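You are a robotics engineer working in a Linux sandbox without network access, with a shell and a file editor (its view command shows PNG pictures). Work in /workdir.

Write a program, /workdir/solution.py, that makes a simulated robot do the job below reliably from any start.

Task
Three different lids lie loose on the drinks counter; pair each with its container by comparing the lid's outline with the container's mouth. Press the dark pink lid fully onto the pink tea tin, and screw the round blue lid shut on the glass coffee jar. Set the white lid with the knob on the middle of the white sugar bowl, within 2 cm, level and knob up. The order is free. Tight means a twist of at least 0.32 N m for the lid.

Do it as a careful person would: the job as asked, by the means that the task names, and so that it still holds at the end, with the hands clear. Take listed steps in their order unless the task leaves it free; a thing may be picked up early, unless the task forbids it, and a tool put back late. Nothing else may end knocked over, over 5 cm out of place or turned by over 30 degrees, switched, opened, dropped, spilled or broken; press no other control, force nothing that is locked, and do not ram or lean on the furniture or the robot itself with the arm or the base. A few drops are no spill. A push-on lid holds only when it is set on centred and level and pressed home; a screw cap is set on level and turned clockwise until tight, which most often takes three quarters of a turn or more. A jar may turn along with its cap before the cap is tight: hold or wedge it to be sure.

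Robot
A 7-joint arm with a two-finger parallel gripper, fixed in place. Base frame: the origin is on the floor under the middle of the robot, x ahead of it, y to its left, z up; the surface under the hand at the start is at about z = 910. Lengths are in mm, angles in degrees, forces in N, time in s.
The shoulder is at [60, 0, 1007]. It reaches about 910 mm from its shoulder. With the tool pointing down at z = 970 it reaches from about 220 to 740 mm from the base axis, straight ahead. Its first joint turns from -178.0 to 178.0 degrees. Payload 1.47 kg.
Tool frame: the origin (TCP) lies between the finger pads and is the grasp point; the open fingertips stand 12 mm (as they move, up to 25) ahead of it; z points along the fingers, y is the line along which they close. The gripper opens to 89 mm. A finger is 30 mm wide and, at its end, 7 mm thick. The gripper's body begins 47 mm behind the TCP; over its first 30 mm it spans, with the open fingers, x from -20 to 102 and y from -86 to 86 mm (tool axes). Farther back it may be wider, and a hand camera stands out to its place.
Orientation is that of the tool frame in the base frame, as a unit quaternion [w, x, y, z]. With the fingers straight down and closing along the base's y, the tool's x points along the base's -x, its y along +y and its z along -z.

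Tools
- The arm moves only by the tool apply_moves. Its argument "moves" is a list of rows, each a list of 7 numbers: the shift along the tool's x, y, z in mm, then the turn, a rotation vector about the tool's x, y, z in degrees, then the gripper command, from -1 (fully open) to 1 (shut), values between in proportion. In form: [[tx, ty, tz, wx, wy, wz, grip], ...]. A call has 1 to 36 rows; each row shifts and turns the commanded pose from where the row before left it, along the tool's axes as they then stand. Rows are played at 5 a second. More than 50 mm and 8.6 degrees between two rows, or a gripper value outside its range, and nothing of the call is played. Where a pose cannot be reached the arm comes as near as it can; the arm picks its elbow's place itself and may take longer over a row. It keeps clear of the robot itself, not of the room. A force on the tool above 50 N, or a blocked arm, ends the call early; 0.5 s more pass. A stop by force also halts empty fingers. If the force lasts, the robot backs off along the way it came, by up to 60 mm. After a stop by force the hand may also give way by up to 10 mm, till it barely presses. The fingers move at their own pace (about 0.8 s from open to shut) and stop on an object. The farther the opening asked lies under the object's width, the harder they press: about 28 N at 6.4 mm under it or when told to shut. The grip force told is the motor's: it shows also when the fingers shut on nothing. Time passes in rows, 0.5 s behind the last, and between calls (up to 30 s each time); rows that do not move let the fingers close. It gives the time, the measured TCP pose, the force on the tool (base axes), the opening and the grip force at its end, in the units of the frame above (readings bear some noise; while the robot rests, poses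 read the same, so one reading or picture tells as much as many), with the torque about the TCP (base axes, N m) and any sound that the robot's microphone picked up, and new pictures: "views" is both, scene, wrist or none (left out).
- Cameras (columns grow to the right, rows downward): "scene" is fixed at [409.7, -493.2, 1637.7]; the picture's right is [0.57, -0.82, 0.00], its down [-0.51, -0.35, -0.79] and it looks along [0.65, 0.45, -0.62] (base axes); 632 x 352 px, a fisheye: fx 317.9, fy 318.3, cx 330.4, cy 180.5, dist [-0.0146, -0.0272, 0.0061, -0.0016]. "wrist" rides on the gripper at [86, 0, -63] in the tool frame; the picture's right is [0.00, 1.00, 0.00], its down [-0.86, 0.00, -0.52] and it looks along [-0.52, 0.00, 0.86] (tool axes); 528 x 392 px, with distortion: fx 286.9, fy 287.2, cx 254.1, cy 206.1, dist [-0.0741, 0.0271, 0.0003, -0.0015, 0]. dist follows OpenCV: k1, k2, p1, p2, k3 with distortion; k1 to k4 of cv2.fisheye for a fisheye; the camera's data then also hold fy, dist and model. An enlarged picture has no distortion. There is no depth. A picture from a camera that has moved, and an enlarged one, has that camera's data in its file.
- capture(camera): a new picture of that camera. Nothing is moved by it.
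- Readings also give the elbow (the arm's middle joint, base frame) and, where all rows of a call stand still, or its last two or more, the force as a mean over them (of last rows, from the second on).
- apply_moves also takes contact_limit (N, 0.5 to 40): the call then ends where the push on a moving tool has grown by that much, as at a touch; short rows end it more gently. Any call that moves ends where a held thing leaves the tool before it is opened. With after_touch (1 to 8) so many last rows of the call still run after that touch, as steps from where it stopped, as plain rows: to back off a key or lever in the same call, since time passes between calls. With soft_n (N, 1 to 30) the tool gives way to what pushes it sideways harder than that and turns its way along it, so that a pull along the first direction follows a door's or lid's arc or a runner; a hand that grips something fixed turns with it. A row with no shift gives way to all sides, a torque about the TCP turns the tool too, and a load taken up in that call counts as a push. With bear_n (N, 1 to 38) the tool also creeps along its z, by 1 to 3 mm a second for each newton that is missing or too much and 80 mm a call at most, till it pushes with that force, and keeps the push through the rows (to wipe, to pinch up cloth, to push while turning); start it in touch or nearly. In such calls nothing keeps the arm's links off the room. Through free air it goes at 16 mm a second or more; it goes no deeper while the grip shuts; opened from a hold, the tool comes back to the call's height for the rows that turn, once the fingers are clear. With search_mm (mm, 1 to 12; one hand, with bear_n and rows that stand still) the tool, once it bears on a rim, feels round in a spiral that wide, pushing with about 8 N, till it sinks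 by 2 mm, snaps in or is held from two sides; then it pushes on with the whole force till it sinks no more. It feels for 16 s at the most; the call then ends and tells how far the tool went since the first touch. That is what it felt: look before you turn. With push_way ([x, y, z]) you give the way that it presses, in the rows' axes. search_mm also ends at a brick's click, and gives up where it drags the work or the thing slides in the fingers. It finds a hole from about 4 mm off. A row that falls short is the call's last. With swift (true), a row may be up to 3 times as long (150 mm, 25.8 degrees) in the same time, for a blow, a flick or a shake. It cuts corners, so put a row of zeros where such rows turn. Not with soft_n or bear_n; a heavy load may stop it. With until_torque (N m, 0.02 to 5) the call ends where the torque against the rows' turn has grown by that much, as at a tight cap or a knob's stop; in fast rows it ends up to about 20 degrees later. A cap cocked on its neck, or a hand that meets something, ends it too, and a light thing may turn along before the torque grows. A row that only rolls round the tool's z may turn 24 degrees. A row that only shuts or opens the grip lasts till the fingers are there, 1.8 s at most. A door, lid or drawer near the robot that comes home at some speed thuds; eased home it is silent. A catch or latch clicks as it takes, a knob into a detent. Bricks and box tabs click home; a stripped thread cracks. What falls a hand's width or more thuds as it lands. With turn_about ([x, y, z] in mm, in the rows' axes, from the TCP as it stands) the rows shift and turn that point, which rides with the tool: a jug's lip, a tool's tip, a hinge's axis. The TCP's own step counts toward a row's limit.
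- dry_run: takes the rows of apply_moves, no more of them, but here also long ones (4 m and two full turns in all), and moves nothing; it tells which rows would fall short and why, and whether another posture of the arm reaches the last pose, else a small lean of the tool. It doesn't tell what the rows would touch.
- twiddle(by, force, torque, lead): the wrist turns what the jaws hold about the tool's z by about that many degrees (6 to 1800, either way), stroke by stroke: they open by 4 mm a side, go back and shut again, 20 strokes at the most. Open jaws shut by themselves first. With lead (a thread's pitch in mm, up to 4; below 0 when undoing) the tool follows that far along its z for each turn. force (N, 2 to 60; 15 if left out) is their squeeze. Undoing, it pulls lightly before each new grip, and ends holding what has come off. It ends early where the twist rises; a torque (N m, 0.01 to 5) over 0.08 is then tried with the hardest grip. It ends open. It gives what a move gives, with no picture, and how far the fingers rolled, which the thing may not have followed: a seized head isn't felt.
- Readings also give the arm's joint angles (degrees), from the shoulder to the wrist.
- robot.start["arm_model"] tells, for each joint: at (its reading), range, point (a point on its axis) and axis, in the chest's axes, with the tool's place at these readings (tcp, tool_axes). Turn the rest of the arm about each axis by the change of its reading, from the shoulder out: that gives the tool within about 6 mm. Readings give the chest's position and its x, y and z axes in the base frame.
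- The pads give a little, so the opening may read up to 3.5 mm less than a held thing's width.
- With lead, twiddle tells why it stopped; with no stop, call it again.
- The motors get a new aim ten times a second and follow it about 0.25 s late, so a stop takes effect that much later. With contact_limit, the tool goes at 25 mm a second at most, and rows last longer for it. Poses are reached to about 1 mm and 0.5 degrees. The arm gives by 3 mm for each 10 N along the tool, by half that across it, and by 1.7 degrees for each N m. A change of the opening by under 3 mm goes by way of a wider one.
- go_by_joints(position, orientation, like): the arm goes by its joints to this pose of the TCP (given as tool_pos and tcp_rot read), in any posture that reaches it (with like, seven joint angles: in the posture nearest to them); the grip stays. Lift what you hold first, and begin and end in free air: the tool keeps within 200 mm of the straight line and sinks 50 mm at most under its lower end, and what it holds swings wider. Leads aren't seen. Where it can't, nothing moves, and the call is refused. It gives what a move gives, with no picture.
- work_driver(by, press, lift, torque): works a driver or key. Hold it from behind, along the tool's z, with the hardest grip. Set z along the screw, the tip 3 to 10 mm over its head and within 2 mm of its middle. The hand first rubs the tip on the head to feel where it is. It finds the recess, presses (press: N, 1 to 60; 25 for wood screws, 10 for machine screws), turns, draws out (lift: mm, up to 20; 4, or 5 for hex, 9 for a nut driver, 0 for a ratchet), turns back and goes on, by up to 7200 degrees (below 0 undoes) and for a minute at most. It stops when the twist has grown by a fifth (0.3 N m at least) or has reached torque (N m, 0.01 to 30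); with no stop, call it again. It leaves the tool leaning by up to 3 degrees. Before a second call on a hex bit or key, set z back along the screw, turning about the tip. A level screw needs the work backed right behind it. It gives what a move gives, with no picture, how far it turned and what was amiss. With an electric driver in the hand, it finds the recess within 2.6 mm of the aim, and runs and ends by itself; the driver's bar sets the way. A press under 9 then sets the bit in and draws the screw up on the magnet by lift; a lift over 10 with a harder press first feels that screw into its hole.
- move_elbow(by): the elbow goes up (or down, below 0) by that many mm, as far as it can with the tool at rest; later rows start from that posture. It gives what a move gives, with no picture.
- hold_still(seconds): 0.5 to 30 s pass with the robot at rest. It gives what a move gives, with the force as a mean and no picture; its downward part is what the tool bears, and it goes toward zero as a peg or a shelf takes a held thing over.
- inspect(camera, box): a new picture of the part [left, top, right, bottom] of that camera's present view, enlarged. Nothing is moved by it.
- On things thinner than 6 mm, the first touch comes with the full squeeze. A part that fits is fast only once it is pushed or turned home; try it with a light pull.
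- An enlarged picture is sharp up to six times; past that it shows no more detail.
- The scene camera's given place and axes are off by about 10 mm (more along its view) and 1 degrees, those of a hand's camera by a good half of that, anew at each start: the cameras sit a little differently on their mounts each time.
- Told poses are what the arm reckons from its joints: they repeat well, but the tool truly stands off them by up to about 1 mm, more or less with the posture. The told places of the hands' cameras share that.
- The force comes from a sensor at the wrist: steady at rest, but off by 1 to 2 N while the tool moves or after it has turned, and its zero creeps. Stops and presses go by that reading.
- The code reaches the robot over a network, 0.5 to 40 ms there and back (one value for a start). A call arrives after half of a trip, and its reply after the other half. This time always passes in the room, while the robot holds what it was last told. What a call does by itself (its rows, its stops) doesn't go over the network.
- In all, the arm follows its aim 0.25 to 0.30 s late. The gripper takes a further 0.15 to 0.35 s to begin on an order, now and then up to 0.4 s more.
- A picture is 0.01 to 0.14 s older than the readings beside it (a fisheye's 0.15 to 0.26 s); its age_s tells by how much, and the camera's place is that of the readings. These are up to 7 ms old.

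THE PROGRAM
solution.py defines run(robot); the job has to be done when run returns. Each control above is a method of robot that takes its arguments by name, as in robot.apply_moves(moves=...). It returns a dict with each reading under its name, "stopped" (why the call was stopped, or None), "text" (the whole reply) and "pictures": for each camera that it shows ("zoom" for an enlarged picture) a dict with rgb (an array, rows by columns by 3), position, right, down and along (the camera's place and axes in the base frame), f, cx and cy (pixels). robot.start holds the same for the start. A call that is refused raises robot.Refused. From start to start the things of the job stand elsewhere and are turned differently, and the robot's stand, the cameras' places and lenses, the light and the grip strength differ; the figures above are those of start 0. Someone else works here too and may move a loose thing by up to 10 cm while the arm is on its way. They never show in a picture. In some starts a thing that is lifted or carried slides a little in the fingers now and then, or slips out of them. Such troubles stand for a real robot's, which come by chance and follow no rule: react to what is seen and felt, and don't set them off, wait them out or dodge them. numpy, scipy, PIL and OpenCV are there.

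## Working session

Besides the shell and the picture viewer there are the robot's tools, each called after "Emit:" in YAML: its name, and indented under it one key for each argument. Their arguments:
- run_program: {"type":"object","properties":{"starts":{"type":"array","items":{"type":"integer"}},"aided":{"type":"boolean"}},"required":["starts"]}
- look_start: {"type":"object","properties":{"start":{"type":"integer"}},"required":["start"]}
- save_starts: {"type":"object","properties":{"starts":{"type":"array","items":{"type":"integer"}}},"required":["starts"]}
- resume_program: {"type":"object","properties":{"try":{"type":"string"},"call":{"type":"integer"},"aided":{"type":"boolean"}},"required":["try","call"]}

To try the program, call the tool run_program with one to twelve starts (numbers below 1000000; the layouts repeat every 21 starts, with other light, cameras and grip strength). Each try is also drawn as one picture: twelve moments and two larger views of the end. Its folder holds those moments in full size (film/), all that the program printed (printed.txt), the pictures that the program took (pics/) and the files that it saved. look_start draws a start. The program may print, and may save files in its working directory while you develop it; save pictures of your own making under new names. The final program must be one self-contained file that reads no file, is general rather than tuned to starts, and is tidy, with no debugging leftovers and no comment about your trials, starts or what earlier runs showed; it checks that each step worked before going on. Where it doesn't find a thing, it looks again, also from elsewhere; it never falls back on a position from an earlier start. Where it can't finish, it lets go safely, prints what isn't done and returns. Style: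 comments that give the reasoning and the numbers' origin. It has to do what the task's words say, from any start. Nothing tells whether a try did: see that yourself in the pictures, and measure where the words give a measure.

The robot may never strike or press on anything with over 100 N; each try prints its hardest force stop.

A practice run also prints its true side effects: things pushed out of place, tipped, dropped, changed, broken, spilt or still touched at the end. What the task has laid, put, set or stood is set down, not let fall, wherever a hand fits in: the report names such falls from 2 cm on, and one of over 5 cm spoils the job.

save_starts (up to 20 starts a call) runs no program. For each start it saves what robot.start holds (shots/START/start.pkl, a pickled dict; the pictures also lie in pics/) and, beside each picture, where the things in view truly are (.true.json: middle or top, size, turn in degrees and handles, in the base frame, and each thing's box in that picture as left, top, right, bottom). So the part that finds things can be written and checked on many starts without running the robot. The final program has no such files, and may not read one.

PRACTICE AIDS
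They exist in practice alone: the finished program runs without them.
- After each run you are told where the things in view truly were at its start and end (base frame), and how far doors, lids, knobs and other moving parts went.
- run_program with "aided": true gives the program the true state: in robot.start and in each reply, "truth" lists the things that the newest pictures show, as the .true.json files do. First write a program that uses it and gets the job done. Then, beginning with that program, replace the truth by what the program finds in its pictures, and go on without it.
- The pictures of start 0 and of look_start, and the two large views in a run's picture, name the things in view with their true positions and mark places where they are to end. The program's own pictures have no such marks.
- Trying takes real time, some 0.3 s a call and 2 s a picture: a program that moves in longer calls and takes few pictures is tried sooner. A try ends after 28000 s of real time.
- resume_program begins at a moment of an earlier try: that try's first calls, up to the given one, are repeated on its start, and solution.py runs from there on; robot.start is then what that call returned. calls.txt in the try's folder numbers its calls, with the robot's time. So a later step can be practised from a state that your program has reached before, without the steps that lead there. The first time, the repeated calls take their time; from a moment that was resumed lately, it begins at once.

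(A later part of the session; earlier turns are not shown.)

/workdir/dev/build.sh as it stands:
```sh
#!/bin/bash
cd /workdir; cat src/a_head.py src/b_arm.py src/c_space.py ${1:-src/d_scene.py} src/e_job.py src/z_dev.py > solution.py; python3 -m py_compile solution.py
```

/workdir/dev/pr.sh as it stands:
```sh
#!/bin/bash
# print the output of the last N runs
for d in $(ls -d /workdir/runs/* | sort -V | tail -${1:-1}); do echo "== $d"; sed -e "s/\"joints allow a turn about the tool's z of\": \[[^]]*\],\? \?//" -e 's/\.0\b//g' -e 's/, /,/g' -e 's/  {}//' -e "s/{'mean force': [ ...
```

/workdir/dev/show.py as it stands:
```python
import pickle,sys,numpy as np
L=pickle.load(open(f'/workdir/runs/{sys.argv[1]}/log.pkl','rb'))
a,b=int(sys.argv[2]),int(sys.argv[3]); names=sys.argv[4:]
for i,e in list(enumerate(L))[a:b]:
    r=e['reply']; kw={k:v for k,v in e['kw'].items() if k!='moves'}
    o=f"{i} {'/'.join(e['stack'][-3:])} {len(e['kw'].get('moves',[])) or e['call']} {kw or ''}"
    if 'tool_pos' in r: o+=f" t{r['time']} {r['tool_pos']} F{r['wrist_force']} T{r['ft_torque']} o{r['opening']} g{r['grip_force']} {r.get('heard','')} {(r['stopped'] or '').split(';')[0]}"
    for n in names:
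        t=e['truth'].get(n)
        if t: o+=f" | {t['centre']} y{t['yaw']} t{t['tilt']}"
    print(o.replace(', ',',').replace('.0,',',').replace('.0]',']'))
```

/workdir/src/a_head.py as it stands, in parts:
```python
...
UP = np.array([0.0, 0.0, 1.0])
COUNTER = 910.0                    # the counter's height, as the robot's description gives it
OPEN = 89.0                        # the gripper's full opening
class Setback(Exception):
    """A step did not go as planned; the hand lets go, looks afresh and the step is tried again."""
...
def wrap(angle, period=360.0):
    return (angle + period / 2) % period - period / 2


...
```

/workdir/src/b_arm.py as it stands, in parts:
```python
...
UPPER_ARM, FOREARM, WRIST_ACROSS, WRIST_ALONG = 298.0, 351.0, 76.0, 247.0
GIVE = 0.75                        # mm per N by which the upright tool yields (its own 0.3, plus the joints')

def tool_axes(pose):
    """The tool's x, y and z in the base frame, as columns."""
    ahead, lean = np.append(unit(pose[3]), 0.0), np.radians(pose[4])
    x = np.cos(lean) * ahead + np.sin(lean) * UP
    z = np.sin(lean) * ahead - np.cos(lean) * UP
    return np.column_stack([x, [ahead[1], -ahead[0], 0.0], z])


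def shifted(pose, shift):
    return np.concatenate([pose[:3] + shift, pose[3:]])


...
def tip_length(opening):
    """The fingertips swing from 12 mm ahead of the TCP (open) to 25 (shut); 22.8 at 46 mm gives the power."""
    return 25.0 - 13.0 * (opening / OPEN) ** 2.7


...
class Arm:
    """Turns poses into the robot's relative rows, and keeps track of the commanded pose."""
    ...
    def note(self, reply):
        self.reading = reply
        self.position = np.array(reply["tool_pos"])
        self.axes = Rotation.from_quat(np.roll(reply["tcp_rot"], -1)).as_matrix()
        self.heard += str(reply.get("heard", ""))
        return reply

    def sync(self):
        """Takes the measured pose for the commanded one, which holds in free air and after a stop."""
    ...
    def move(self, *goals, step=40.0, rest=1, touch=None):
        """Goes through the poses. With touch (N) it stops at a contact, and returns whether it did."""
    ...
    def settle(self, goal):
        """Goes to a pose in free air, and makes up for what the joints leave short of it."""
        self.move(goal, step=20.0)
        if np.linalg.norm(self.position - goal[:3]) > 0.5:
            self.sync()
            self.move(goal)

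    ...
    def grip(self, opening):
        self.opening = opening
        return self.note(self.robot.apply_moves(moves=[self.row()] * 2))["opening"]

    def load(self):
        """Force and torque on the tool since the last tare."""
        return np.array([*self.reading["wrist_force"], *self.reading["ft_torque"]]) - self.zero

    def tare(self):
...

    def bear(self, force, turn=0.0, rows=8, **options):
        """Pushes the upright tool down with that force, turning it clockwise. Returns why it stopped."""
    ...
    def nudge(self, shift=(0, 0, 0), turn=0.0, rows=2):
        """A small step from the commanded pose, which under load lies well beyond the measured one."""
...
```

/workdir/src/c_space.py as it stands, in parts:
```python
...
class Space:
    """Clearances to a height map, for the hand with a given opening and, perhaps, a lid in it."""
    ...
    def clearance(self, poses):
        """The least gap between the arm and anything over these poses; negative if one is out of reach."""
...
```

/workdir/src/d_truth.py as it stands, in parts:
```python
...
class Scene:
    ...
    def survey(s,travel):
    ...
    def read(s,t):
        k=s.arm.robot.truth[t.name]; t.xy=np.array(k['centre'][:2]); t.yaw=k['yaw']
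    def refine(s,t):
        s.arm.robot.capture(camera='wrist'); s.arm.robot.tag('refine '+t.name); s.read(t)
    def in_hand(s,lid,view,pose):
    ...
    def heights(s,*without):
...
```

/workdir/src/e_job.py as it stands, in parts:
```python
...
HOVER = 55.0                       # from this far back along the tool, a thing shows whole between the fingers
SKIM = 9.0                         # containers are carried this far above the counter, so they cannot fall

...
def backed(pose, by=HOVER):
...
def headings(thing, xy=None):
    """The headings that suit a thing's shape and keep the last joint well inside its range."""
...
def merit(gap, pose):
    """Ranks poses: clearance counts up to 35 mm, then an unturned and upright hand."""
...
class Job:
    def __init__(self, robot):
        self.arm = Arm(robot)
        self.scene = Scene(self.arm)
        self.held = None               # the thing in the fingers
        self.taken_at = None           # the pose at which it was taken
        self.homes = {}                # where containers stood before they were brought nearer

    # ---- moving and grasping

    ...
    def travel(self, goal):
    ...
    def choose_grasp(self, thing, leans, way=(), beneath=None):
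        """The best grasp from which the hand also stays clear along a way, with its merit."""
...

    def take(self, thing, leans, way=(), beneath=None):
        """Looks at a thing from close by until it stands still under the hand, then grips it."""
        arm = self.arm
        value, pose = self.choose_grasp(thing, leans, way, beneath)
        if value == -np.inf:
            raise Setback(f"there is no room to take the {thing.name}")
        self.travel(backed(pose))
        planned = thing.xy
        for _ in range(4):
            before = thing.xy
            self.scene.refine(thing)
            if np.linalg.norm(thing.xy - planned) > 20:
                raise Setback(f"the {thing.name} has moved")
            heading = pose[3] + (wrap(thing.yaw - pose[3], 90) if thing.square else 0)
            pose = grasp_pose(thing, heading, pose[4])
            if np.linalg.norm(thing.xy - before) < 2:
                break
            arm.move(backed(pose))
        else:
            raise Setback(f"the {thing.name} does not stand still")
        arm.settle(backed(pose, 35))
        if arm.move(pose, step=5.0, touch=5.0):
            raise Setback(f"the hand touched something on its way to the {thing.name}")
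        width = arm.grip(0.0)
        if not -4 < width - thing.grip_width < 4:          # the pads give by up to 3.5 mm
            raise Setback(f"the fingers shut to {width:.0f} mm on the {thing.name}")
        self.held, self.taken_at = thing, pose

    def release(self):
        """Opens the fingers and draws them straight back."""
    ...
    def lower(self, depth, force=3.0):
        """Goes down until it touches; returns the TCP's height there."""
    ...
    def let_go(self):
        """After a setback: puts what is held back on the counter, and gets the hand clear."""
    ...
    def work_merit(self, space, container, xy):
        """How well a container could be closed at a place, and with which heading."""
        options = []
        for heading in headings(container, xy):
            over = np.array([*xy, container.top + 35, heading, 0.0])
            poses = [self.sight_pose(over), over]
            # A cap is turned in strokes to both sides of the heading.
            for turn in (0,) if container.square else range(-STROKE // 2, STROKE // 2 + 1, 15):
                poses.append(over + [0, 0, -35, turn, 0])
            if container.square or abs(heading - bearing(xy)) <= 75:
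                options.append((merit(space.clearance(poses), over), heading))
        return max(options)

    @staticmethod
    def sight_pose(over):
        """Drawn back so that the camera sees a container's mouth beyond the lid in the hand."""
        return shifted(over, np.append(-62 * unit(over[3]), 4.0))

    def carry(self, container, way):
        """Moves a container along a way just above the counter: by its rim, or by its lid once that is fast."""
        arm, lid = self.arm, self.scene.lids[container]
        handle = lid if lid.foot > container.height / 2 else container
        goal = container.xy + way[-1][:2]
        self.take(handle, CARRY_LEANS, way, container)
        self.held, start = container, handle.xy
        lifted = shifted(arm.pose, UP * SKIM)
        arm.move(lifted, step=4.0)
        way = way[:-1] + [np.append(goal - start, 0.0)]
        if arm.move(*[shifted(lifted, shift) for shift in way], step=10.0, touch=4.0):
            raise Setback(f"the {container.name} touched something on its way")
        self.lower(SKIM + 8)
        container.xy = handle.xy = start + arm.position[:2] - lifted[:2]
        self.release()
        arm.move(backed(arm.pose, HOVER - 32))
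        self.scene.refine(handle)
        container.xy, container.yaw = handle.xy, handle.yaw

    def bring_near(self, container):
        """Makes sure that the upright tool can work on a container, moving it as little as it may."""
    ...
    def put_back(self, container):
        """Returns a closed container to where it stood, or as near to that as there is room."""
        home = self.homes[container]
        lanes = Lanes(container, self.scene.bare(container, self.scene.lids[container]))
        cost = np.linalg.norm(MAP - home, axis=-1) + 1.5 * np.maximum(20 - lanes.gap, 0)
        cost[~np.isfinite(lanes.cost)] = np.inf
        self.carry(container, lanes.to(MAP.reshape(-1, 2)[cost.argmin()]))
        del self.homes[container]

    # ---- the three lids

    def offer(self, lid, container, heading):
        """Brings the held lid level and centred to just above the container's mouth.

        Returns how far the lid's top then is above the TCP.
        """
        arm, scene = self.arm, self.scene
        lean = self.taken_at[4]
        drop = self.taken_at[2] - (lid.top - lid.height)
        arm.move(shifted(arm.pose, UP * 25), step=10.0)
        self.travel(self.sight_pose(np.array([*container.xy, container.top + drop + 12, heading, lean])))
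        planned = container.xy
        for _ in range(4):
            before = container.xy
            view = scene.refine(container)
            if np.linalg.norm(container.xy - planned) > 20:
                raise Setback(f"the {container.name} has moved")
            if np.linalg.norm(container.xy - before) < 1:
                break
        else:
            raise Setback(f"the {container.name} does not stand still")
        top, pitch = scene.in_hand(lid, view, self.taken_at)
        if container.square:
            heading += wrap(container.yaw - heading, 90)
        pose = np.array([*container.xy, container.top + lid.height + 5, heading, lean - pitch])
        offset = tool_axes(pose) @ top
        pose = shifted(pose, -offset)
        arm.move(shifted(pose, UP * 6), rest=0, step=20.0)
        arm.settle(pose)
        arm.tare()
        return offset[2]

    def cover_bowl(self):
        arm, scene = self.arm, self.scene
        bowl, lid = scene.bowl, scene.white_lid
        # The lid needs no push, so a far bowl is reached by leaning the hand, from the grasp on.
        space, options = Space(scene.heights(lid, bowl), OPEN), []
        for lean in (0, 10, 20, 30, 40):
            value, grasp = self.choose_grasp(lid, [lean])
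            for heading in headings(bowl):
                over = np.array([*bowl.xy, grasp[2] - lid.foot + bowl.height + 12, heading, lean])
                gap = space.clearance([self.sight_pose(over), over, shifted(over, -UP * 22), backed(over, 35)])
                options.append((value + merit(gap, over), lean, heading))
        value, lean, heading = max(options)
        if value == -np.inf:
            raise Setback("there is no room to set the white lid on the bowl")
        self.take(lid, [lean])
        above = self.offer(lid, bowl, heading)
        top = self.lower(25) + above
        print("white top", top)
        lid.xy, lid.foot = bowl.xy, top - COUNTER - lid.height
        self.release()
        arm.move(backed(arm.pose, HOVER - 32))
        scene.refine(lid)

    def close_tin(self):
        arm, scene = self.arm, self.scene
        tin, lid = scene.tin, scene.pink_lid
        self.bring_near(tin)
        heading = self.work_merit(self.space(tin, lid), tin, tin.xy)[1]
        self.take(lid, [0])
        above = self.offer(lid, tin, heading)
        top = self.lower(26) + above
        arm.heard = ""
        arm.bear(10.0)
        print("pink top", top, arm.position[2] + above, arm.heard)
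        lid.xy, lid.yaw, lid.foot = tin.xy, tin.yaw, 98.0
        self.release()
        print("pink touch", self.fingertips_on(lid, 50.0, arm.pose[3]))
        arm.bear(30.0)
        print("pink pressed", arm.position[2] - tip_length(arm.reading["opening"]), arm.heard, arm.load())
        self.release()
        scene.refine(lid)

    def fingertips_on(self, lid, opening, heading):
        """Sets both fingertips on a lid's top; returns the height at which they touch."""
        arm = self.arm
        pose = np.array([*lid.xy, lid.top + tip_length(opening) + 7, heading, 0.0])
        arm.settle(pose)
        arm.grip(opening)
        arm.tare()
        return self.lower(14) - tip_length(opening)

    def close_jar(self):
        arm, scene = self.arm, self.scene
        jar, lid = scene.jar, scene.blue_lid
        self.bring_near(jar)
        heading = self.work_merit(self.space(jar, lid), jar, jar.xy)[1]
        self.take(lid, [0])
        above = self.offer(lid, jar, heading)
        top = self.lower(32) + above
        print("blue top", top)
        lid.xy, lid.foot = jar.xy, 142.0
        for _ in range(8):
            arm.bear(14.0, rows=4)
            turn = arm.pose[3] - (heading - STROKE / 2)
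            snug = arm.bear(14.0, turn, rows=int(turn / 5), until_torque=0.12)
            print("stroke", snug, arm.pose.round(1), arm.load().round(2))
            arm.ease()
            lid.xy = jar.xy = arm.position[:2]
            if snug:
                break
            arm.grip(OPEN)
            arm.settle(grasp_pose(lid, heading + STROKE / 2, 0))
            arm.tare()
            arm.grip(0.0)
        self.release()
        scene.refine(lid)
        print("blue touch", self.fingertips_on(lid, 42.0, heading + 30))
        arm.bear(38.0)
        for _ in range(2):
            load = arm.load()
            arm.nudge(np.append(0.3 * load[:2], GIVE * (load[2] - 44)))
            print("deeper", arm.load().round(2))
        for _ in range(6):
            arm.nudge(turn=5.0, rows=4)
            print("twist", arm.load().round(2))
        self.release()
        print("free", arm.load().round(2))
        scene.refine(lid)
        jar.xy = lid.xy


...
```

```bash
cd /workdir && grep -n "" runs/015_start18/calls.txt | sed -n '164,170p' | cut -c1-150
cat > dev/e8.py <<'E'

def run(robot):
    a=Arm(robot); a.opening=42.0; a.zero=np.array([-0.4,0.2,-0.4,-0.02,-0.06,0.0])
    def mean(n=4):
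        L=[]
        for _ in range(n): a.note(robot.hold_still(seconds=0.5)); L.append(a.load())
        return np.mean(L,0)
    def rep(s,l):
        b,j=robot.truth['blue'],robot.truth['coffee jar']; M=l[3:]+np.cross([0,0,.19],l[:3])
        print(s,' '.join(f'{x:.2f}' for x in l),'cop',(M[:2]/l[2]*1000).round(),'rel',round(wrap(b['yaw']-j['yaw'])),j['yaw'],j['centre'][:2],a.reading['opening'])
    a.bear(38.0); l=mean(); rep('bear',l)
    for _ in range(3):
        row=a.row(a.axes.T@np.append(0.4*l[:2],GIVE*(l[2]-46))/2,a.axes.T@np.append(1.7*l[3:5],0)/2)
        a.note(robot.apply_moves(moves=[row]*2)); l=mean(); rep('null',l)
    for q in (0.2,0.1,0.05):
        r=a.note(robot.apply_moves(moves=[a.row(turn=(0,0,0.5))]*24,until_torque=q)); rep(f'{q} '+str(r['stopped'])[:20],a.load()); rep('   later',mean())
        if a.load()[2]<30: break
    else: return
    for q in (0.3,0.36,0.42,0.48):
        a.bear(38.0); a.nudge(UP*GIVE*(a.load()[2]-46)); rep('  push',mean())
        r=a.note(robot.apply_moves(moves=[a.row(turn=(0,0,0.7))]*24,until_torque=q)); rep(f'{q} '+str(r['stopped'])[:20],a.load())
E
cat src/a_head.py src/b_arm.py src/c_space.py src/d_truth.py src/e_job.py dev/e8.py src/z_dev.py > solution.py
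```

```text
164:164 262.1 s apply_moves
165:165 263.1 s hold_still
166:166 265.0 s apply_moves
167:167 267.1 s apply_moves
168:168 268.1 s apply_moves
169:169 269.0 s apply_moves
170:170 270.4 s apply_moves
```

Emit:
resume_program:
  try: "015_start18"
  call: 166
  aided: true

```text
start 18: the program ran to its end; ended at 332 s after 49 calls; force stops 0; side effects: coffee jar/cap is still touched; picture: runs/017_start18/film.png
truly, at the start (base frame, mm): tea tin middle [25.0, -707.0, 966.0], turned 171.0 degrees; sugar bowl lid middle [417.0, -335.0, 928.0], turned 175.0 degrees; sugar bowl middle [291.0, -565.0, 942.0], turned -47.0 degrees; coffee jar middle [439.0, -511.0, 991.0], turned -68.0 degrees; lid middle [297.0, -360.0, 923.0], turned 0.0 degrees; lid middle [157.0, -400.0, 919.0], turned 0.0 degrees
truly, at the end (base frame, mm): sugar bowl lid middle [290.0, -565.0, 986.0], turned 135.0 degrees; sugar bowl middle [291.0, -565.0, 942.0], turned -47.0 degrees; coffee jar middle [411.0, -468.0, 992.0], turned -110.0 degrees; lid middle [411.0, -468.0, 1064.0], turned 85.0 degrees; water jug middle [476.0, -680.0, 1015.0], turned 160.0 degrees; paper cup middle [617.0, -420.0, 965.0], turned -160.0 degrees; sponge middle [680.0, -600.0, 926.0]; spray bottle middle [670.0, -770.0, 1045.0], turned -180.0 degrees; spray bottle trigger middle [707.0, -770.0, 1135.0], turned to -0.0 degrees (shut 0.0, open 20.0)
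truly, parts that move: left drinks counter cupboard door turns from 0 (shut) to 94 (open) degrees: 0 at the start, 0 to 0 on the way, 0 at the end; spray bottle trigger turns from 0 (shut) to 20 (open) degrees: -0 at the start, -0 to -0 on the way, -0 at the end
0 0.11 0.13 0.01 cop [-15.  29.] rel -165 -109.0 [411.0, -468.0] 42.3
  push -3.67 9.12 44.35 0.43 0.79 -0.12 cop [-30.   2.] rel -165 -109.0 [411.0, -469.0] 48.7
0.42 stopped in row 14: t -1.60 -1.20 10.70 0.06 0.04 -0.03 cop [ 27. -25.] rel -165 -110.0 [412.0, -467.0] 55.7
Traceback (most recent call last):
  File "solution.py", line 764, in run
    try: _run(r)
         ~~~~^^^
  File "solution.py", line 740, in run
    a.bear(38.0); a.nudge(UP*GIVE*(a.load()[2]-46)); rep('  push',mean())
    ~~~~~~^^^^^^
  File "solution.py", line 196, in bear
    raise Setback(stopped)
<run_path>.Setback: stopped in row 5: the held thing left the tool; the commanded pose is now the measured one

cpu 1
```

```bash
cd /workdir && dev/pr.sh 1 | head -22; python3 dev/show.py 017_start18 0 60 | grep until | cut -c1-260
```

```text
== /workdir/runs/017_start18
bear -0.47 3.65 38.20 0.33 0.38 -0.03 cop [-10.   8.] rel -159 -98 [408,-462] 45.9
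null 0.05 2.15 43.60 0.25 0.39 -0.02 cop [-4.  9.] rel -159 -98 [408,-462] 46.8
null 1.15 1.08 46.27 0.08 0.26 -0.02 cop [-3. 10.] rel -159 -98 [408,-462] 47.3
null 0.28 1.08 45.95 -0.09 0.18 0.02 cop [-6.  5.] rel -159 -98 [408,-462] 47.3
0.2 stopped in row 3: th -1.00 0.40 5.50 0.25 0.08 0.04 cop [ 32. -20.] rel -160 -98 [408,-462] 42.3
   later -0.40 -0.12 5.23 0.24 0.10 0.02 cop [51.  6.] rel -160 -98 [408,-462] 42
  push -2.52 7.83 45.75 0.43 0.67 -0.09 cop [-23.   4.] rel -160 -98 [409,-463] 47.6
0.3 stopped in row 9: th -1.00 1.40 5.80 0.22 0.11 0.03 cop [ -8. -14.] rel -162 -100 [409,-464] 42.3
  push -3.73 9.38 45.02 0.29 0.73 -0.11 cop [-33.   0.] rel -162 -100 [409,-464] 47.9
0.36 stopped in row 22: t 0.10 1.00 5.20 0.11 0.13 0.01 cop [-15.  29.] rel -165 -109 [411,-468] 42.3
  push -3.67 9.12 44.35 0.43 0.79 -0.12 cop [-30.   2.] rel -165 -109 [411,-469] 48.7
0.42 stopped in row 14: t -1.60 -1.20 10.70 0.06 0.04 -0.03 cop [ 27. -25.] rel -165 -110 [412,-467] 55.7
Traceback (most recent call last):
  File "solution.py",line 764,in run
    try: _run(r)
         ~~~~^^^
  File "solution.py",line 740,in run
    a.bear(38); a.nudge(UP*GIVE*(a.load()[2]-46)); rep('  push',mean())
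    ~~~~~~^^^^^^
  File "solution.py",line 196,in bear
    raise Setback(stopped)
21 <module>/run/run 24 {'until_torque': 0.2} t287.5 [409.4,-461.5,1100.4] F[-1.4,0.6,5.1] T[0.23,0.02,0.04] o42.3 g1.0  stopped in row 3: the torque grew by the amount asked
32 <module>/run/run 24 {'until_torque': 0.3} t302.2 [410.9,-461.2,1100.4] F[-1.4,1.6,5.4] T[0.2,0.05,0.03] o42.3 g0.9  stopped in row 9: the torque grew by the amount asked
39 <module>/run/run 24 {'until_torque': 0.36} t317.4 [412.5,-465.5,1100.3] F[-0.3,1.2,4.8] T[0.09,0.07,0.01] o42.3 g0.5  stopped in row 22: the torque grew by the amount asked
46 <module>/run/run 24 {'until_torque': 0.42} t328.3 [411.2,-471.4,1082.7] F[-2,-1,10.3] T[0.04,-0.02,-0.03] o55.7 g12.0  stopped in row 14: the held thing left the tool
```

```bash
cd /workdir && python3 - <<'E'
s=open('dev/e8.py').read()
a=s.index('    for q in (0.2')
s=s[:a]+'''    for i in range(14):
        row=a.row(a.axes.T@np.append(0.4*l[:2],GIVE*(l[2]-46))/2,a.axes.T@np.append(1.2*l[3:5],-2.0 if i<9 else -5.0)/2)
        a.note(robot.apply_moves(moves=[row]*2)); f=a.load()[5]; l=mean(); rep(f'turn {f:.2f}|',l)
    rep('wait',mean(10)); rep('wait',mean(10))
'''
open('dev/e8.py','w').write(s)
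E
cat src/a_head.py src/b_arm.py src/c_space.py src/d_truth.py src/e_job.py dev/e8.py src/z_dev.py > solution.py
```

```text
(no output)
```

Emit:
resume_program:
  try: "015_start18"
  call: 166
  aided: true

```text
start 18: the program ran to its end; ended at 378 s after 110 calls; force stops 0; side effects: coffee jar/cap is still touched; picture: runs/018_start18/film.png
truly, at the start (base frame, mm): tea tin middle [25.0, -707.0, 966.0], turned 171.0 degrees; sugar bowl lid middle [417.0, -335.0, 928.0], turned 175.0 degrees; sugar bowl middle [291.0, -565.0, 942.0], turned -47.0 degrees; coffee jar middle [439.0, -511.0, 991.0], turned -68.0 degrees; lid middle [297.0, -360.0, 923.0], turned 0.0 degrees; lid middle [157.0, -400.0, 919.0], turned 0.0 degrees
truly, at the end (base frame, mm): tea tin middle [25.0, -706.0, 966.0], turned 171.0 degrees; sugar bowl lid middle [290.0, -565.0, 986.0], turned 135.0 degrees; sugar bowl middle [291.0, -565.0, 942.0], turned -47.0 degrees; coffee jar middle [414.0, -461.0, 994.0], turned -120.0 degrees; lid middle [420.0, -459.0, 1065.0], turned 69.0 degrees; paper cup middle [617.0, -420.0, 965.0], turned -160.0 degrees; water jug middle [476.0, -680.0, 1015.0], turned 160.0 degrees; sponge middle [680.0, -600.0, 926.0]; spray bottle middle [670.0, -770.0, 1045.0], turned -180.0 degrees; spray bottle trigger middle [707.0, -770.0, 1135.0], turned to -0.0 degrees (shut 0.0, open 20.0)
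truly, parts that move: spray bottle trigger turns from 0 (shut) to 20 (open) degrees: -0 at the start, -0 to -0 on the way, -0 at the end
2.0 [408.0, -463.0] 48.4
turn 0.43| 2.20 -1.62 46.10 -0.59 0.39 0.23 cop [-6. 18.] rel -171 -106.0 [408.0, -464.0] 47.6
turn 0.43| 1.50 -3.75 45.52 -0.54 0.66 0.24 cop [ 4. 21.] rel -171 -111.0 [408.0, -465.0] 47.9
turn 0.43| 0.88 -4.97 45.55 -0.51 0.71 0.28 cop [10. 19.] rel -171 -115.0 [407.0, -465.0] 48.4
turn 0.37| -1.38 -1.75 9.93 0.01 -0.01 -0.02 cop [ 35. -27.] rel -171 -117.0 [414.0, -460.0] 70.3
turn 0.06| -3.33 -1.88 31.88 0.19 -0.49 -0.00 cop [ 17. -35.] rel -171 -121.0 [414.0, -461.0] 73.6
wait -3.18 -1.52 31.57 0.16 -0.48 -0.04 cop [ 14. -34.] rel -172 -120.0 [414.0, -461.0] 73.9
wait -3.50 -1.36 31.48 0.14 -0.54 -0.03 cop [ 13. -38.] rel -171 -120.0 [414.0, -461.0] 73.9
cpu 1
```

```bash
cd /workdir && dev/pr.sh 1 | head -22
```

```text
== /workdir/runs/018_start18
bear -0.47 3.60 38.27 0.32 0.39 -0.02 cop [-10.   8.] rel -159 -98 [408,-462] 45.9
null 0.08 2.27 43.70 0.24 0.39 -0.02 cop [-4.  9.] rel -159 -98 [408,-462] 46.8
null 0.95 1.43 46.25 0.02 0.21 0.00 cop [-5.  8.] rel -159 -98 [408,-462] 47.3
null 0.88 1.73 45.88 -0.04 0.11 -0.01 cop [-8.  6.] rel -159 -98 [408,-462] 47.3
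turn 0.25| 0.30 0.02 45.55 -0.10 0.26 0.20 cop [-2.  7.] rel -161 -98 [408,-462] 47.3
turn 0.27| 0.18 0.62 45.38 -0.24 0.20 0.14 cop [-8.  5.] rel -163 -98 [408,-463] 47.3
turn 0.32| 0.97 0.05 45.48 -0.22 0.15 0.15 cop [-5.  7.] rel -164 -99 [408,-463] 47.3
turn 0.33| 0.13 1.92 47.22 -0.17 0.29 0.17 cop [-11.   7.] rel -166 -99 [408,-463] 47.6
turn 0.36| 1.22 -1.20 44.00 -0.32 0.14 0.21 cop [-2.  8.] rel -166 -100 [408,-463] 47.6
turn 0.41| 1.05 0.55 46.02 -0.35 0.13 0.21 cop [-10.   7.] rel -168 -100 [408,-463] 48.4
turn 0.44| -0.02 1.55 46.40 -0.32 0.21 0.16 cop [-13.   4.] rel -169 -101 [408,-463] 48.4
turn 0.47| 1.22 -0.15 45.12 -0.36 0.24 0.25 cop [-7. 10.] rel -170 -101 [408,-463] 48.4
turn 0.42| 1.00 -0.97 45.22 -0.35 0.41 0.21 cop [-4. 13.] rel -171 -102 [408,-463] 48.4
turn 0.43| 2.20 -1.62 46.10 -0.59 0.39 0.23 cop [-6. 18.] rel -171 -106 [408,-464] 47.6
turn 0.43| 1.50 -3.75 45.52 -0.54 0.66 0.24 cop [ 4. 21.] rel -171 -111 [408,-465] 47.9
turn 0.43| 0.88 -4.97 45.55 -0.51 0.71 0.28 cop [10. 19.] rel -171 -115 [407,-465] 48.4
turn 0.37| -1.38 -1.75 9.93 0.01 -0.01 -0.02 cop [ 35. -27.] rel -171 -117 [414,-460] 70.3
turn 0.06| -3.33 -1.88 31.88 0.19 -0.49 -0.00 cop [ 17. -35.] rel -171 -121 [414,-461] 73.6
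wait -3.18 -1.52 31.57 0.16 -0.48 -0.04 cop [ 14. -34.] rel -172 -120 [414,-461] 73.9
wait -3.50 -1.36 31.48 0.14 -0.54 -0.03 cop [ 13. -38.] rel -171 -120 [414,-461] 73.9
cpu 1
```

```bash
cd /workdir && python3 - <<'E'
p='src/e_job.py'; s=open(p).read()
s=s.replace('SKIM = 9.0 ','SKIM = 12.0')
s=s.replace('''        self.homes = {}                # where containers stood before they were brought nearer
''','''        self.homes = {}                # where containers stood before they were brought nearer
        self.closed = set()            # containers whose lids have been checked
''')
a=s.index('    def take('); b=s.index('        arm.settle(backed(pose, 35))')
s=s[:a]+'''    def hover(self, thing, pose):
        """Goes to a pose over a thing and follows it until two looks agree. Returns the pose then."""
        self.travel(pose)
        planned = thing.xy
        for _ in range(4):
            before = thing.xy
            self.scene.refine(thing)
            if np.linalg.norm(thing.xy - planned) > 20:
                raise Setback(f"the {thing.name} has moved")
            pose = shifted(pose, np.append(thing.xy - before, 0.0))
            pose[3] += wrap(thing.yaw - pose[3], 90) if thing.square else 0
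            if np.linalg.norm(thing.xy - before) < 2:
                return pose
            self.arm.move(pose)
        raise Setback(f"the {thing.name} does not stand still")

    def take(self, thing, leans, way=(), beneath=None):
        arm = self.arm
        value, pose = self.choose_grasp(thing, leans, way, beneath)
        if value == -np.inf:
            raise Setback(f"there is no room to take the {thing.name}")
        pose = backed(self.hover(thing, backed(pose)), -HOVER)
'''+s[b:]
s=s.replace('''            poses = [self.sight_pose(over), over]
''','''            poses = [shifted(over, UP * 15), over]
''')
a=s.index('    @staticmethod\n    def sight_pose'); b=s.index('    def carry')
s=s[:a]+s[b:]
a=s.index('    # ---- the three lids')
s=s[:a]+'''    # ---- the three lids

    def offer(self, container, heading, lean=0):
        """Fetches a container's lid and holds it level and centred just above the mouth.

        Returns how far the lid's top then is above the TCP.
        """
        arm, scene, lid = self.arm, self.scene, self.scene.lids[container]
        heading = self.hover(container, backed(np.array([*container.xy, container.top, heading, lean]), 45))[3]
        self.take(lid, [lean])
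        arm.move(shifted(arm.pose, UP * 25), step=13.0, rest=0)
        drop = self.taken_at[2] - (lid.top - lid.height)
        self.travel(np.array([*container.xy, container.top + drop + 22, heading, lean]))
        if arm.reading["opening"] < 8:
            raise Setback(f"the {lid.name} has slipped out")
        before = container.xy
        view = scene.refine(container)
        if np.linalg.norm(container.xy - before) > 3:
            raise Setback(f"the {container.name} has moved")
        top, pitch = scene.in_hand(lid, view, self.taken_at)
        pose = np.array([*container.xy, container.top + lid.height + 5, heading, lean - pitch])
        offset = tool_axes(pose) @ top
        arm.settle(shifted(pose, -offset))
        arm.tare()
        return offset[2]

    def cover_bowl(self):
        arm, scene = self.arm, self.scene
        bowl, lid = scene.bowl, scene.white_lid
        # The lid needs no push, so a far bowl is reached by leaning the hand, from the grasp on.
        space, options = Space(scene.heights(lid, bowl), OPEN), []
        for lean in (0, 10, 20, 30, 40):
            value, grasp = self.choose_grasp(lid, [lean])
            for heading in headings(bowl):
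                over = np.array([*bowl.xy, grasp[2] - lid.foot + bowl.height + 22, heading, lean])
                gap = space.clearance([over, shifted(over, -UP * 32), backed(over, 30)])
                options.append((value + merit(gap, over), lean, heading))
        value, lean, heading = max(options)
        if value == -np.inf:
            raise Setback("there is no room to set the white lid on the bowl")
        above = self.offer(bowl, heading, lean)
        top = self.lower(25) + above
        arm.heard = ""
        arm.nudge(-UP * 10)
        print("white top", round(top, 1), (arm.position[2] + above).round(1), arm.load()[2].round(), arm.heard)
        lid.xy, lid.foot = bowl.xy, top - COUNTER - lid.height
        self.release()
        arm.move(backed(arm.pose, HOVER - 32))
        scene.refine(lid)

    def close_tin(self):
        arm, scene = self.arm, self.scene
        tin, lid = scene.tin, scene.pink_lid
        self.bring_near(tin)
        heading = self.work_merit(self.space(tin, lid), tin, tin.xy)[1]
        above = self.offer(tin, heading)
        top = self.lower(26) + above
        arm.heard = ""
        arm.bear(10.0)
        print("pink top", round(top, 1), round(arm.position[2] + above, 1), arm.heard)
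        if arm.position[2] + above > 1033:
            arm.note(arm.robot.apply_moves(moves=[arm.row()] * 8, bear_n=10.0, search_mm=4.0)); arm.sync()
            print("searched", arm.position[2] + above, arm.reading["stopped"])
        lid.xy, lid.yaw, lid.foot = tin.xy, tin.yaw, 98.0
        self.release()
        scene.refine(lid)
        touch = self.fingertips_on(lid, 50.0, arm.pose[3])
        arm.bear(30.0)
        print("pink pressed", round(touch, 1), round(arm.position[2] - tip_length(arm.reading["opening"]), 1), arm.heard)
        self.release()
        scene.refine(lid)

    def fingertips_on(self, lid, opening, heading):
        """Sets both fingertips on a lid's top; returns the height at which they touch."""
        arm = self.arm
        pose = np.array([*lid.xy, lid.top + tip_length(opening) + 7, heading, 0.0])
        arm.settle(pose)
        arm.grip(opening)
        arm.tare()
        return self.lower(14) - tip_length(opening)

    def close_jar(self):
        arm, scene = self.arm, self.scene
        jar, lid = scene.jar, scene.blue_lid
        self.bring_near(jar)
        heading = self.work_merit(self.space(jar, lid), jar, jar.xy)[1] + STROKE / 2
        above = self.offer(jar, heading)
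        top = self.lower(32) + above
        lid.xy, lid.foot = jar.xy, 142.0
        arm.bear(14.0, rows=4)
        snug = arm.bear(14.0, STROKE, rows=20, until_torque=0.16)
        print("blue top", round(top, 1), bool(snug))
        self.release()
        for _ in range(5):
            scene.refine(lid)
            jar.xy = lid.xy
            touch = self.fingertips_on(lid, 42.0, heading)
            arm.bear(28.0)
            twists, turned, log = [0.0, 0.0], 0, []
            while turned < STROKE and sum(t > 0.15 for t in twists) < 9 and np.mean(twists[-2:]) < 0.39:
                push, turn = (44.0, 3) if max(twists[-2:]) > 0.15 else (28.0, 12)
                load = arm.load()
                arm.nudge(np.append(0.4 * load[:2], GIVE * (load[2] - push)), turn)
                twists.append(arm.load()[5])
                turned += turn
                log.append(arm.load())
            print("blue touch", round(touch, 1), " ".join(f"{100 * t:.0f}" for t in twists[2:]), np.abs(log).max(0)[:3].round())
            self.release()
            if np.mean(twists[-2:]) >= 0.39:
                break
        scene.refine(lid)
        jar.xy = lid.xy


STROKE = 120
CARRY_LEANS = (15, 25, 35, 45, 55)


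def run(robot):
    job = Job(robot)
    scene = job.scene
    steps = {scene.bowl: job.cover_bowl, scene.tin: job.close_tin, scene.jar: job.close_jar}
    setbacks = dict.fromkeys(steps, 0)
    while True:
        scene.survey(job.travel)
        left = [c for c in steps if (c not in job.closed or c in job.homes) and setbacks[c] < 3]
        if not left:
            break
        container = min(left, key=setbacks.get)
        try:
            if robot.truth[scene.lids[container].name]["tilt"] > 10:
                setbacks[container] = 3
                raise Setback("lid tilted " + str(robot.truth[scene.lids[container].name]["tilt"]))
            if container not in job.closed:
                steps[container]()
                job.closed.add(container)
            if container in job.homes:
                job.put_back(container)
        except (Setback, robot.Refused) as why:
            print(f"SETBACK {len(robot.log)} {container.name}: {str(why)[:70]}")
            setbacks[container] += 1
            job.let_go()
'''
open(p,'w').write(s)
p='src/d_truth.py'; s=open(p).read()
s=s.replace("t.yaw=k['yaw']\n","t.yaw=k['yaw']; t.foot=max(k['centre'][2]-910-t.height/2,0)\n")
open(p,'w').write(s)
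E
dev/build.sh src/d_truth.py; sed -i 's/^GIVE = 0.75 /GIVE = 0.7  /' src/b_arm.py; dev/build.sh src/d_truth.py; python3 -c "
import pickle
print(pickle.load(open('/workdir/runs/015_start2/log.pkl','rb'))[-1]['truth']['sugar bowl lid'])"
```

```text
{'name': 'sugar bowl lid', 'centre': [298.0, 339.0, 950.0], 'size': [78.0, 78.0, 36.0], 'yaw': 160.0, 'tilt': 79, 'foot_top_z': [901.0, 998.0], 'handles': [[293.0, 326.0, 952.0]]}
```

Emit:
run_program:
  starts: [0,1,3]
  aided: true

```text
start 0: the program ran to its end; ended at 299 s after 189 calls; force stops 0; side effects: none; picture: runs/019_start0/film.png
truly, at the start (base frame, mm): tea tin middle [422.0, 469.0, 966.0], turned 110.0 degrees; sugar bowl lid middle [124.0, 409.0, 928.0], turned 164.0 degrees; sugar bowl middle [344.0, 320.0, 942.0], turned -46.0 degrees; coffee jar middle [568.0, 521.0, 991.0], turned 40.0 degrees; lid middle [178.0, 263.0, 923.0], turned 135.0 degrees; lid middle [305.0, 192.0, 919.0], turned 135.0 degrees
truly, at the end (base frame, mm): tea tin middle [423.0, 470.0, 966.0], turned 110.0 degrees; sugar bowl lid middle [345.0, 320.0, 986.0], turned 131.0 degrees; sugar bowl middle [344.0, 320.0, 942.0], turned -46.0 degrees; coffee jar middle [571.0, 520.0, 991.0], turned 24.0 degrees; lid middle [423.0, 470.0, 1017.0], turned -70.0 degrees; water jug middle [277.0, 617.0, 1015.0], turned -65.0 degrees; lid middle [571.0, 520.0, 1064.0], turned -104.0 degrees; kitchen scale middle [544.0, 120.0, 919.0], turned -45.0 degrees; paper cup middle [-6.0, 532.0, 965.0], turned -25.0 degrees
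truly, parts that move: kitchen scale tare button slides from 0 (shut) to 2 (open) mm: -0 at the start, -0 to -0 on the way, -0 at the end; left drinks counter cupboard door turns from 0 (shut) to 94 (open) degrees: 0 at the start, 0 to 0 on the way, 0 at the end
in hand sugar bowl lid [-1.2  0.5 12. ] 0
white top 1003.9 1003.9 17.0 
in hand pink [-2.   0.7 -0.2] 0
pink top 1027.2 1026.9 
pink pressed 1028.4 1026.4 snap
in hand blue [-1.2  0.8 -4. ] 0
blue top 1099.3 False
blue touch 1079.1 5 8 2 7 8 7 7 7 -2 6 [ 2.  2. 29.]
blue touch 1077.9 8 27 22 27 34 40 39 [ 2.  1. 45.]
cpu 7

start 1: the program ran to its end; ended at 345 s after 229 calls; force stops 0; side effects: none; picture: runs/019_start1/film.png
truly, at the start (base frame, mm): tea tin middle [711.0, 388.0, 966.0], turned -167.0 degrees; sugar bowl lid middle [305.0, 382.0, 928.0], turned 134.0 degrees; sugar bowl middle [226.0, 279.0, 942.0], turned 173.0 degrees; coffee jar middle [544.0, 192.0, 991.0], turned -30.0 degrees; lid middle [353.0, 156.0, 923.0], turned 135.0 degrees; lid middle [480.0, 86.0, 919.0], turned 135.0 degrees
truly, at the end (base frame, mm): tea tin middle [711.0, 390.0, 966.0], turned -167.0 degrees; sugar bowl lid middle [226.0, 280.0, 986.0], turned 165.0 degrees; sugar bowl middle [226.0, 279.0, 942.0], turned 173.0 degrees; coffee jar middle [551.0, 189.0, 991.0], turned -65.0 degrees; lid middle [551.0, 189.0, 1064.0], turned -106.0 degrees; paper cup middle [169.0, 425.0, 965.0], turned -25.0 degrees; water jug middle [451.0, 510.0, 1015.0], turned -65.0 degrees; lid middle [711.0, 390.0, 1017.0], turned -77.0 degrees; sponge middle [262.0, 587.0, 926.0]
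truly, parts that move: spray bottle trigger turns from 0 (shut) to 20 (open) degrees: -0 at the start, -0 to -0 on the way, -0 at the end; kitchen scale tare button slides from 0 (shut) to 2 (open) mm: -0 at the start, -0 to -0 on the way, -0 at the end
SETBACK 38 sugar bowl: stopped in row 8: the held thing left the tool; the commanded pose is 
in hand pink [1.4 0.3 4.9] 0
pink top 1041.3 1027.5 
pink pressed 1026.9 1024.8 snap
in hand blue [-0.5  0.9 -2.3] 0
blue top 1079.2 False
blue touch 1077.8 5 4 4 3 5 6 4 5 5 5 [ 3.  1. 28.]
blue touch 1076.6 26 25 34 20 43 32 38 39 36 [ 4.  2. 45.]
blue touch 1076.3 20 23 44 36 [ 2.  1. 44.]
in hand sugar bowl lid [-0.4  0.4 11.4] 0
white top 1004.4 1004.1 19.0 
cpu 7

start 3: the program ran to its end; ended at 337 s after 215 calls; force stops 0; side effects: none; picture: runs/019_start3/film.png
truly, at the start (base frame, mm): tea tin middle [718.0, 148.0, 966.0], turned -106.0 degrees; sugar bowl lid middle [284.0, 178.0, 928.0], turned -162.0 degrees; sugar bowl middle [417.0, 301.0, 942.0], turned 20.0 degrees; coffee jar middle [715.0, 411.0, 991.0], turned 138.0 degrees; paper cup middle [236.0, 358.0, 965.0], turned -25.0 degrees; water jug middle [519.0, 442.0, 1015.0], turned -65.0 degrees; sponge middle [332.0, 516.0, 926.0]; lid middle [420.0, 89.0, 923.0], turned 135.0 degrees; spray bottle middle [460.0, 629.0, 1045.0], turned -45.0 degrees
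truly, at the end (base frame, mm): tea tin middle [721.0, 149.0, 966.0], turned -106.0 degrees; sugar bowl lid middle [417.0, 301.0, 986.0], turned 155.0 degrees; sugar bowl middle [417.0, 301.0, 942.0], turned 20.0 degrees; coffee jar middle [716.0, 410.0, 991.0], turned 121.0 degrees; paper cup middle [236.0, 358.0, 965.0], turned -25.0 degrees; lid middle [721.0, 149.0, 1017.0], turned 164.0 degrees; water jug middle [519.0, 442.0, 1015.0], turned -65.0 degrees; lid middle [716.0, 410.0, 1064.0], turned -66.0 degrees; sponge middle [332.0, 516.0, 926.0]
truly, parts that move: kitchen scale tare button slides from 0 (shut) to 2 (open) mm: -0 at the start, -0 to -0 on the way, -0 at the end; left drinks counter cupboard door turns from 0 (shut) to 94 (open) degrees: 0 at the start, 0 to 0 on the way, 0 at the end
in hand sugar bowl lid [ 0.6  1.  11.4] 0
white top 1004.8 1004.3 16.0 
in hand pink [ 0.2  1.4 -0.4] 0
pink top 1027.3 1026.8 
pink pressed 1028.5 1026.5 snap
in hand blue [-0.7  0.3 -2. ] 0
blue top 1079.0 False
blue touch 1079.5 5 7 6 5 6 7 6 7 8 7 [ 2.  1. 29.]
blue touch 1078.1 12 29 24 36 35 41 38 [ 2.  1. 45.]
cpu 7
```

```bash
cd /workdir && dev/pr.sh 3
```

```text
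== /workdir/runs/019_start0
in hand sugar bowl lid [-1.2  0.5 12. ] 0
white top 1003.9 1003.9 17 
in hand pink [-2.   0.7 -0.2] 0
pink top 1027.2 1026.9 
pink pressed 1028.4 1026.4 snap
in hand blue [-1.2  0.8 -4. ] 0
blue top 1099.3 False
blue touch 1079.1 5 8 2 7 8 7 7 7 -2 6 [ 2.  2. 29.]
blue touch 1077.9 8 27 22 27 34 40 39 [ 2.  1. 45.]
cpu 7
== /workdir/runs/019_start1
SETBACK 38 sugar bowl: stopped in row 8: the held thing left the tool; the commanded pose is 
in hand pink [1.4 0.3 4.9] 0
pink top 1041.3 1027.5 
pink pressed 1026.9 1024.8 snap
in hand blue [-0.5  0.9 -2.3] 0
blue top 1079.2 False
blue touch 1077.8 5 4 4 3 5 6 4 5 5 5 [ 3.  1. 28.]
blue touch 1076.6 26 25 34 20 43 32 38 39 36 [ 4.  2. 45.]
blue touch 1076.3 20 23 44 36 [ 2.  1. 44.]
in hand sugar bowl lid [-0.4  0.4 11.4] 0
white top 1004.4 1004.1 19 
cpu 7
== /workdir/runs/019_start3
in hand sugar bowl lid [ 0.6  1.  11.4] 0
white top 1004.8 1004.3 16 
in hand pink [ 0.2  1.4 -0.4] 0
pink top 1027.3 1026.8 
pink pressed 1028.5 1026.5 snap
in hand blue [-0.7  0.3 -2. ] 0
blue top 1079 False
blue touch 1079.5 5 7 6 5 6 7 6 7 8 7 [ 2.  1. 29.]
blue touch 1078.1 12 29 24 36 35 41 38 [ 2.  1. 45.]
cpu 7
```

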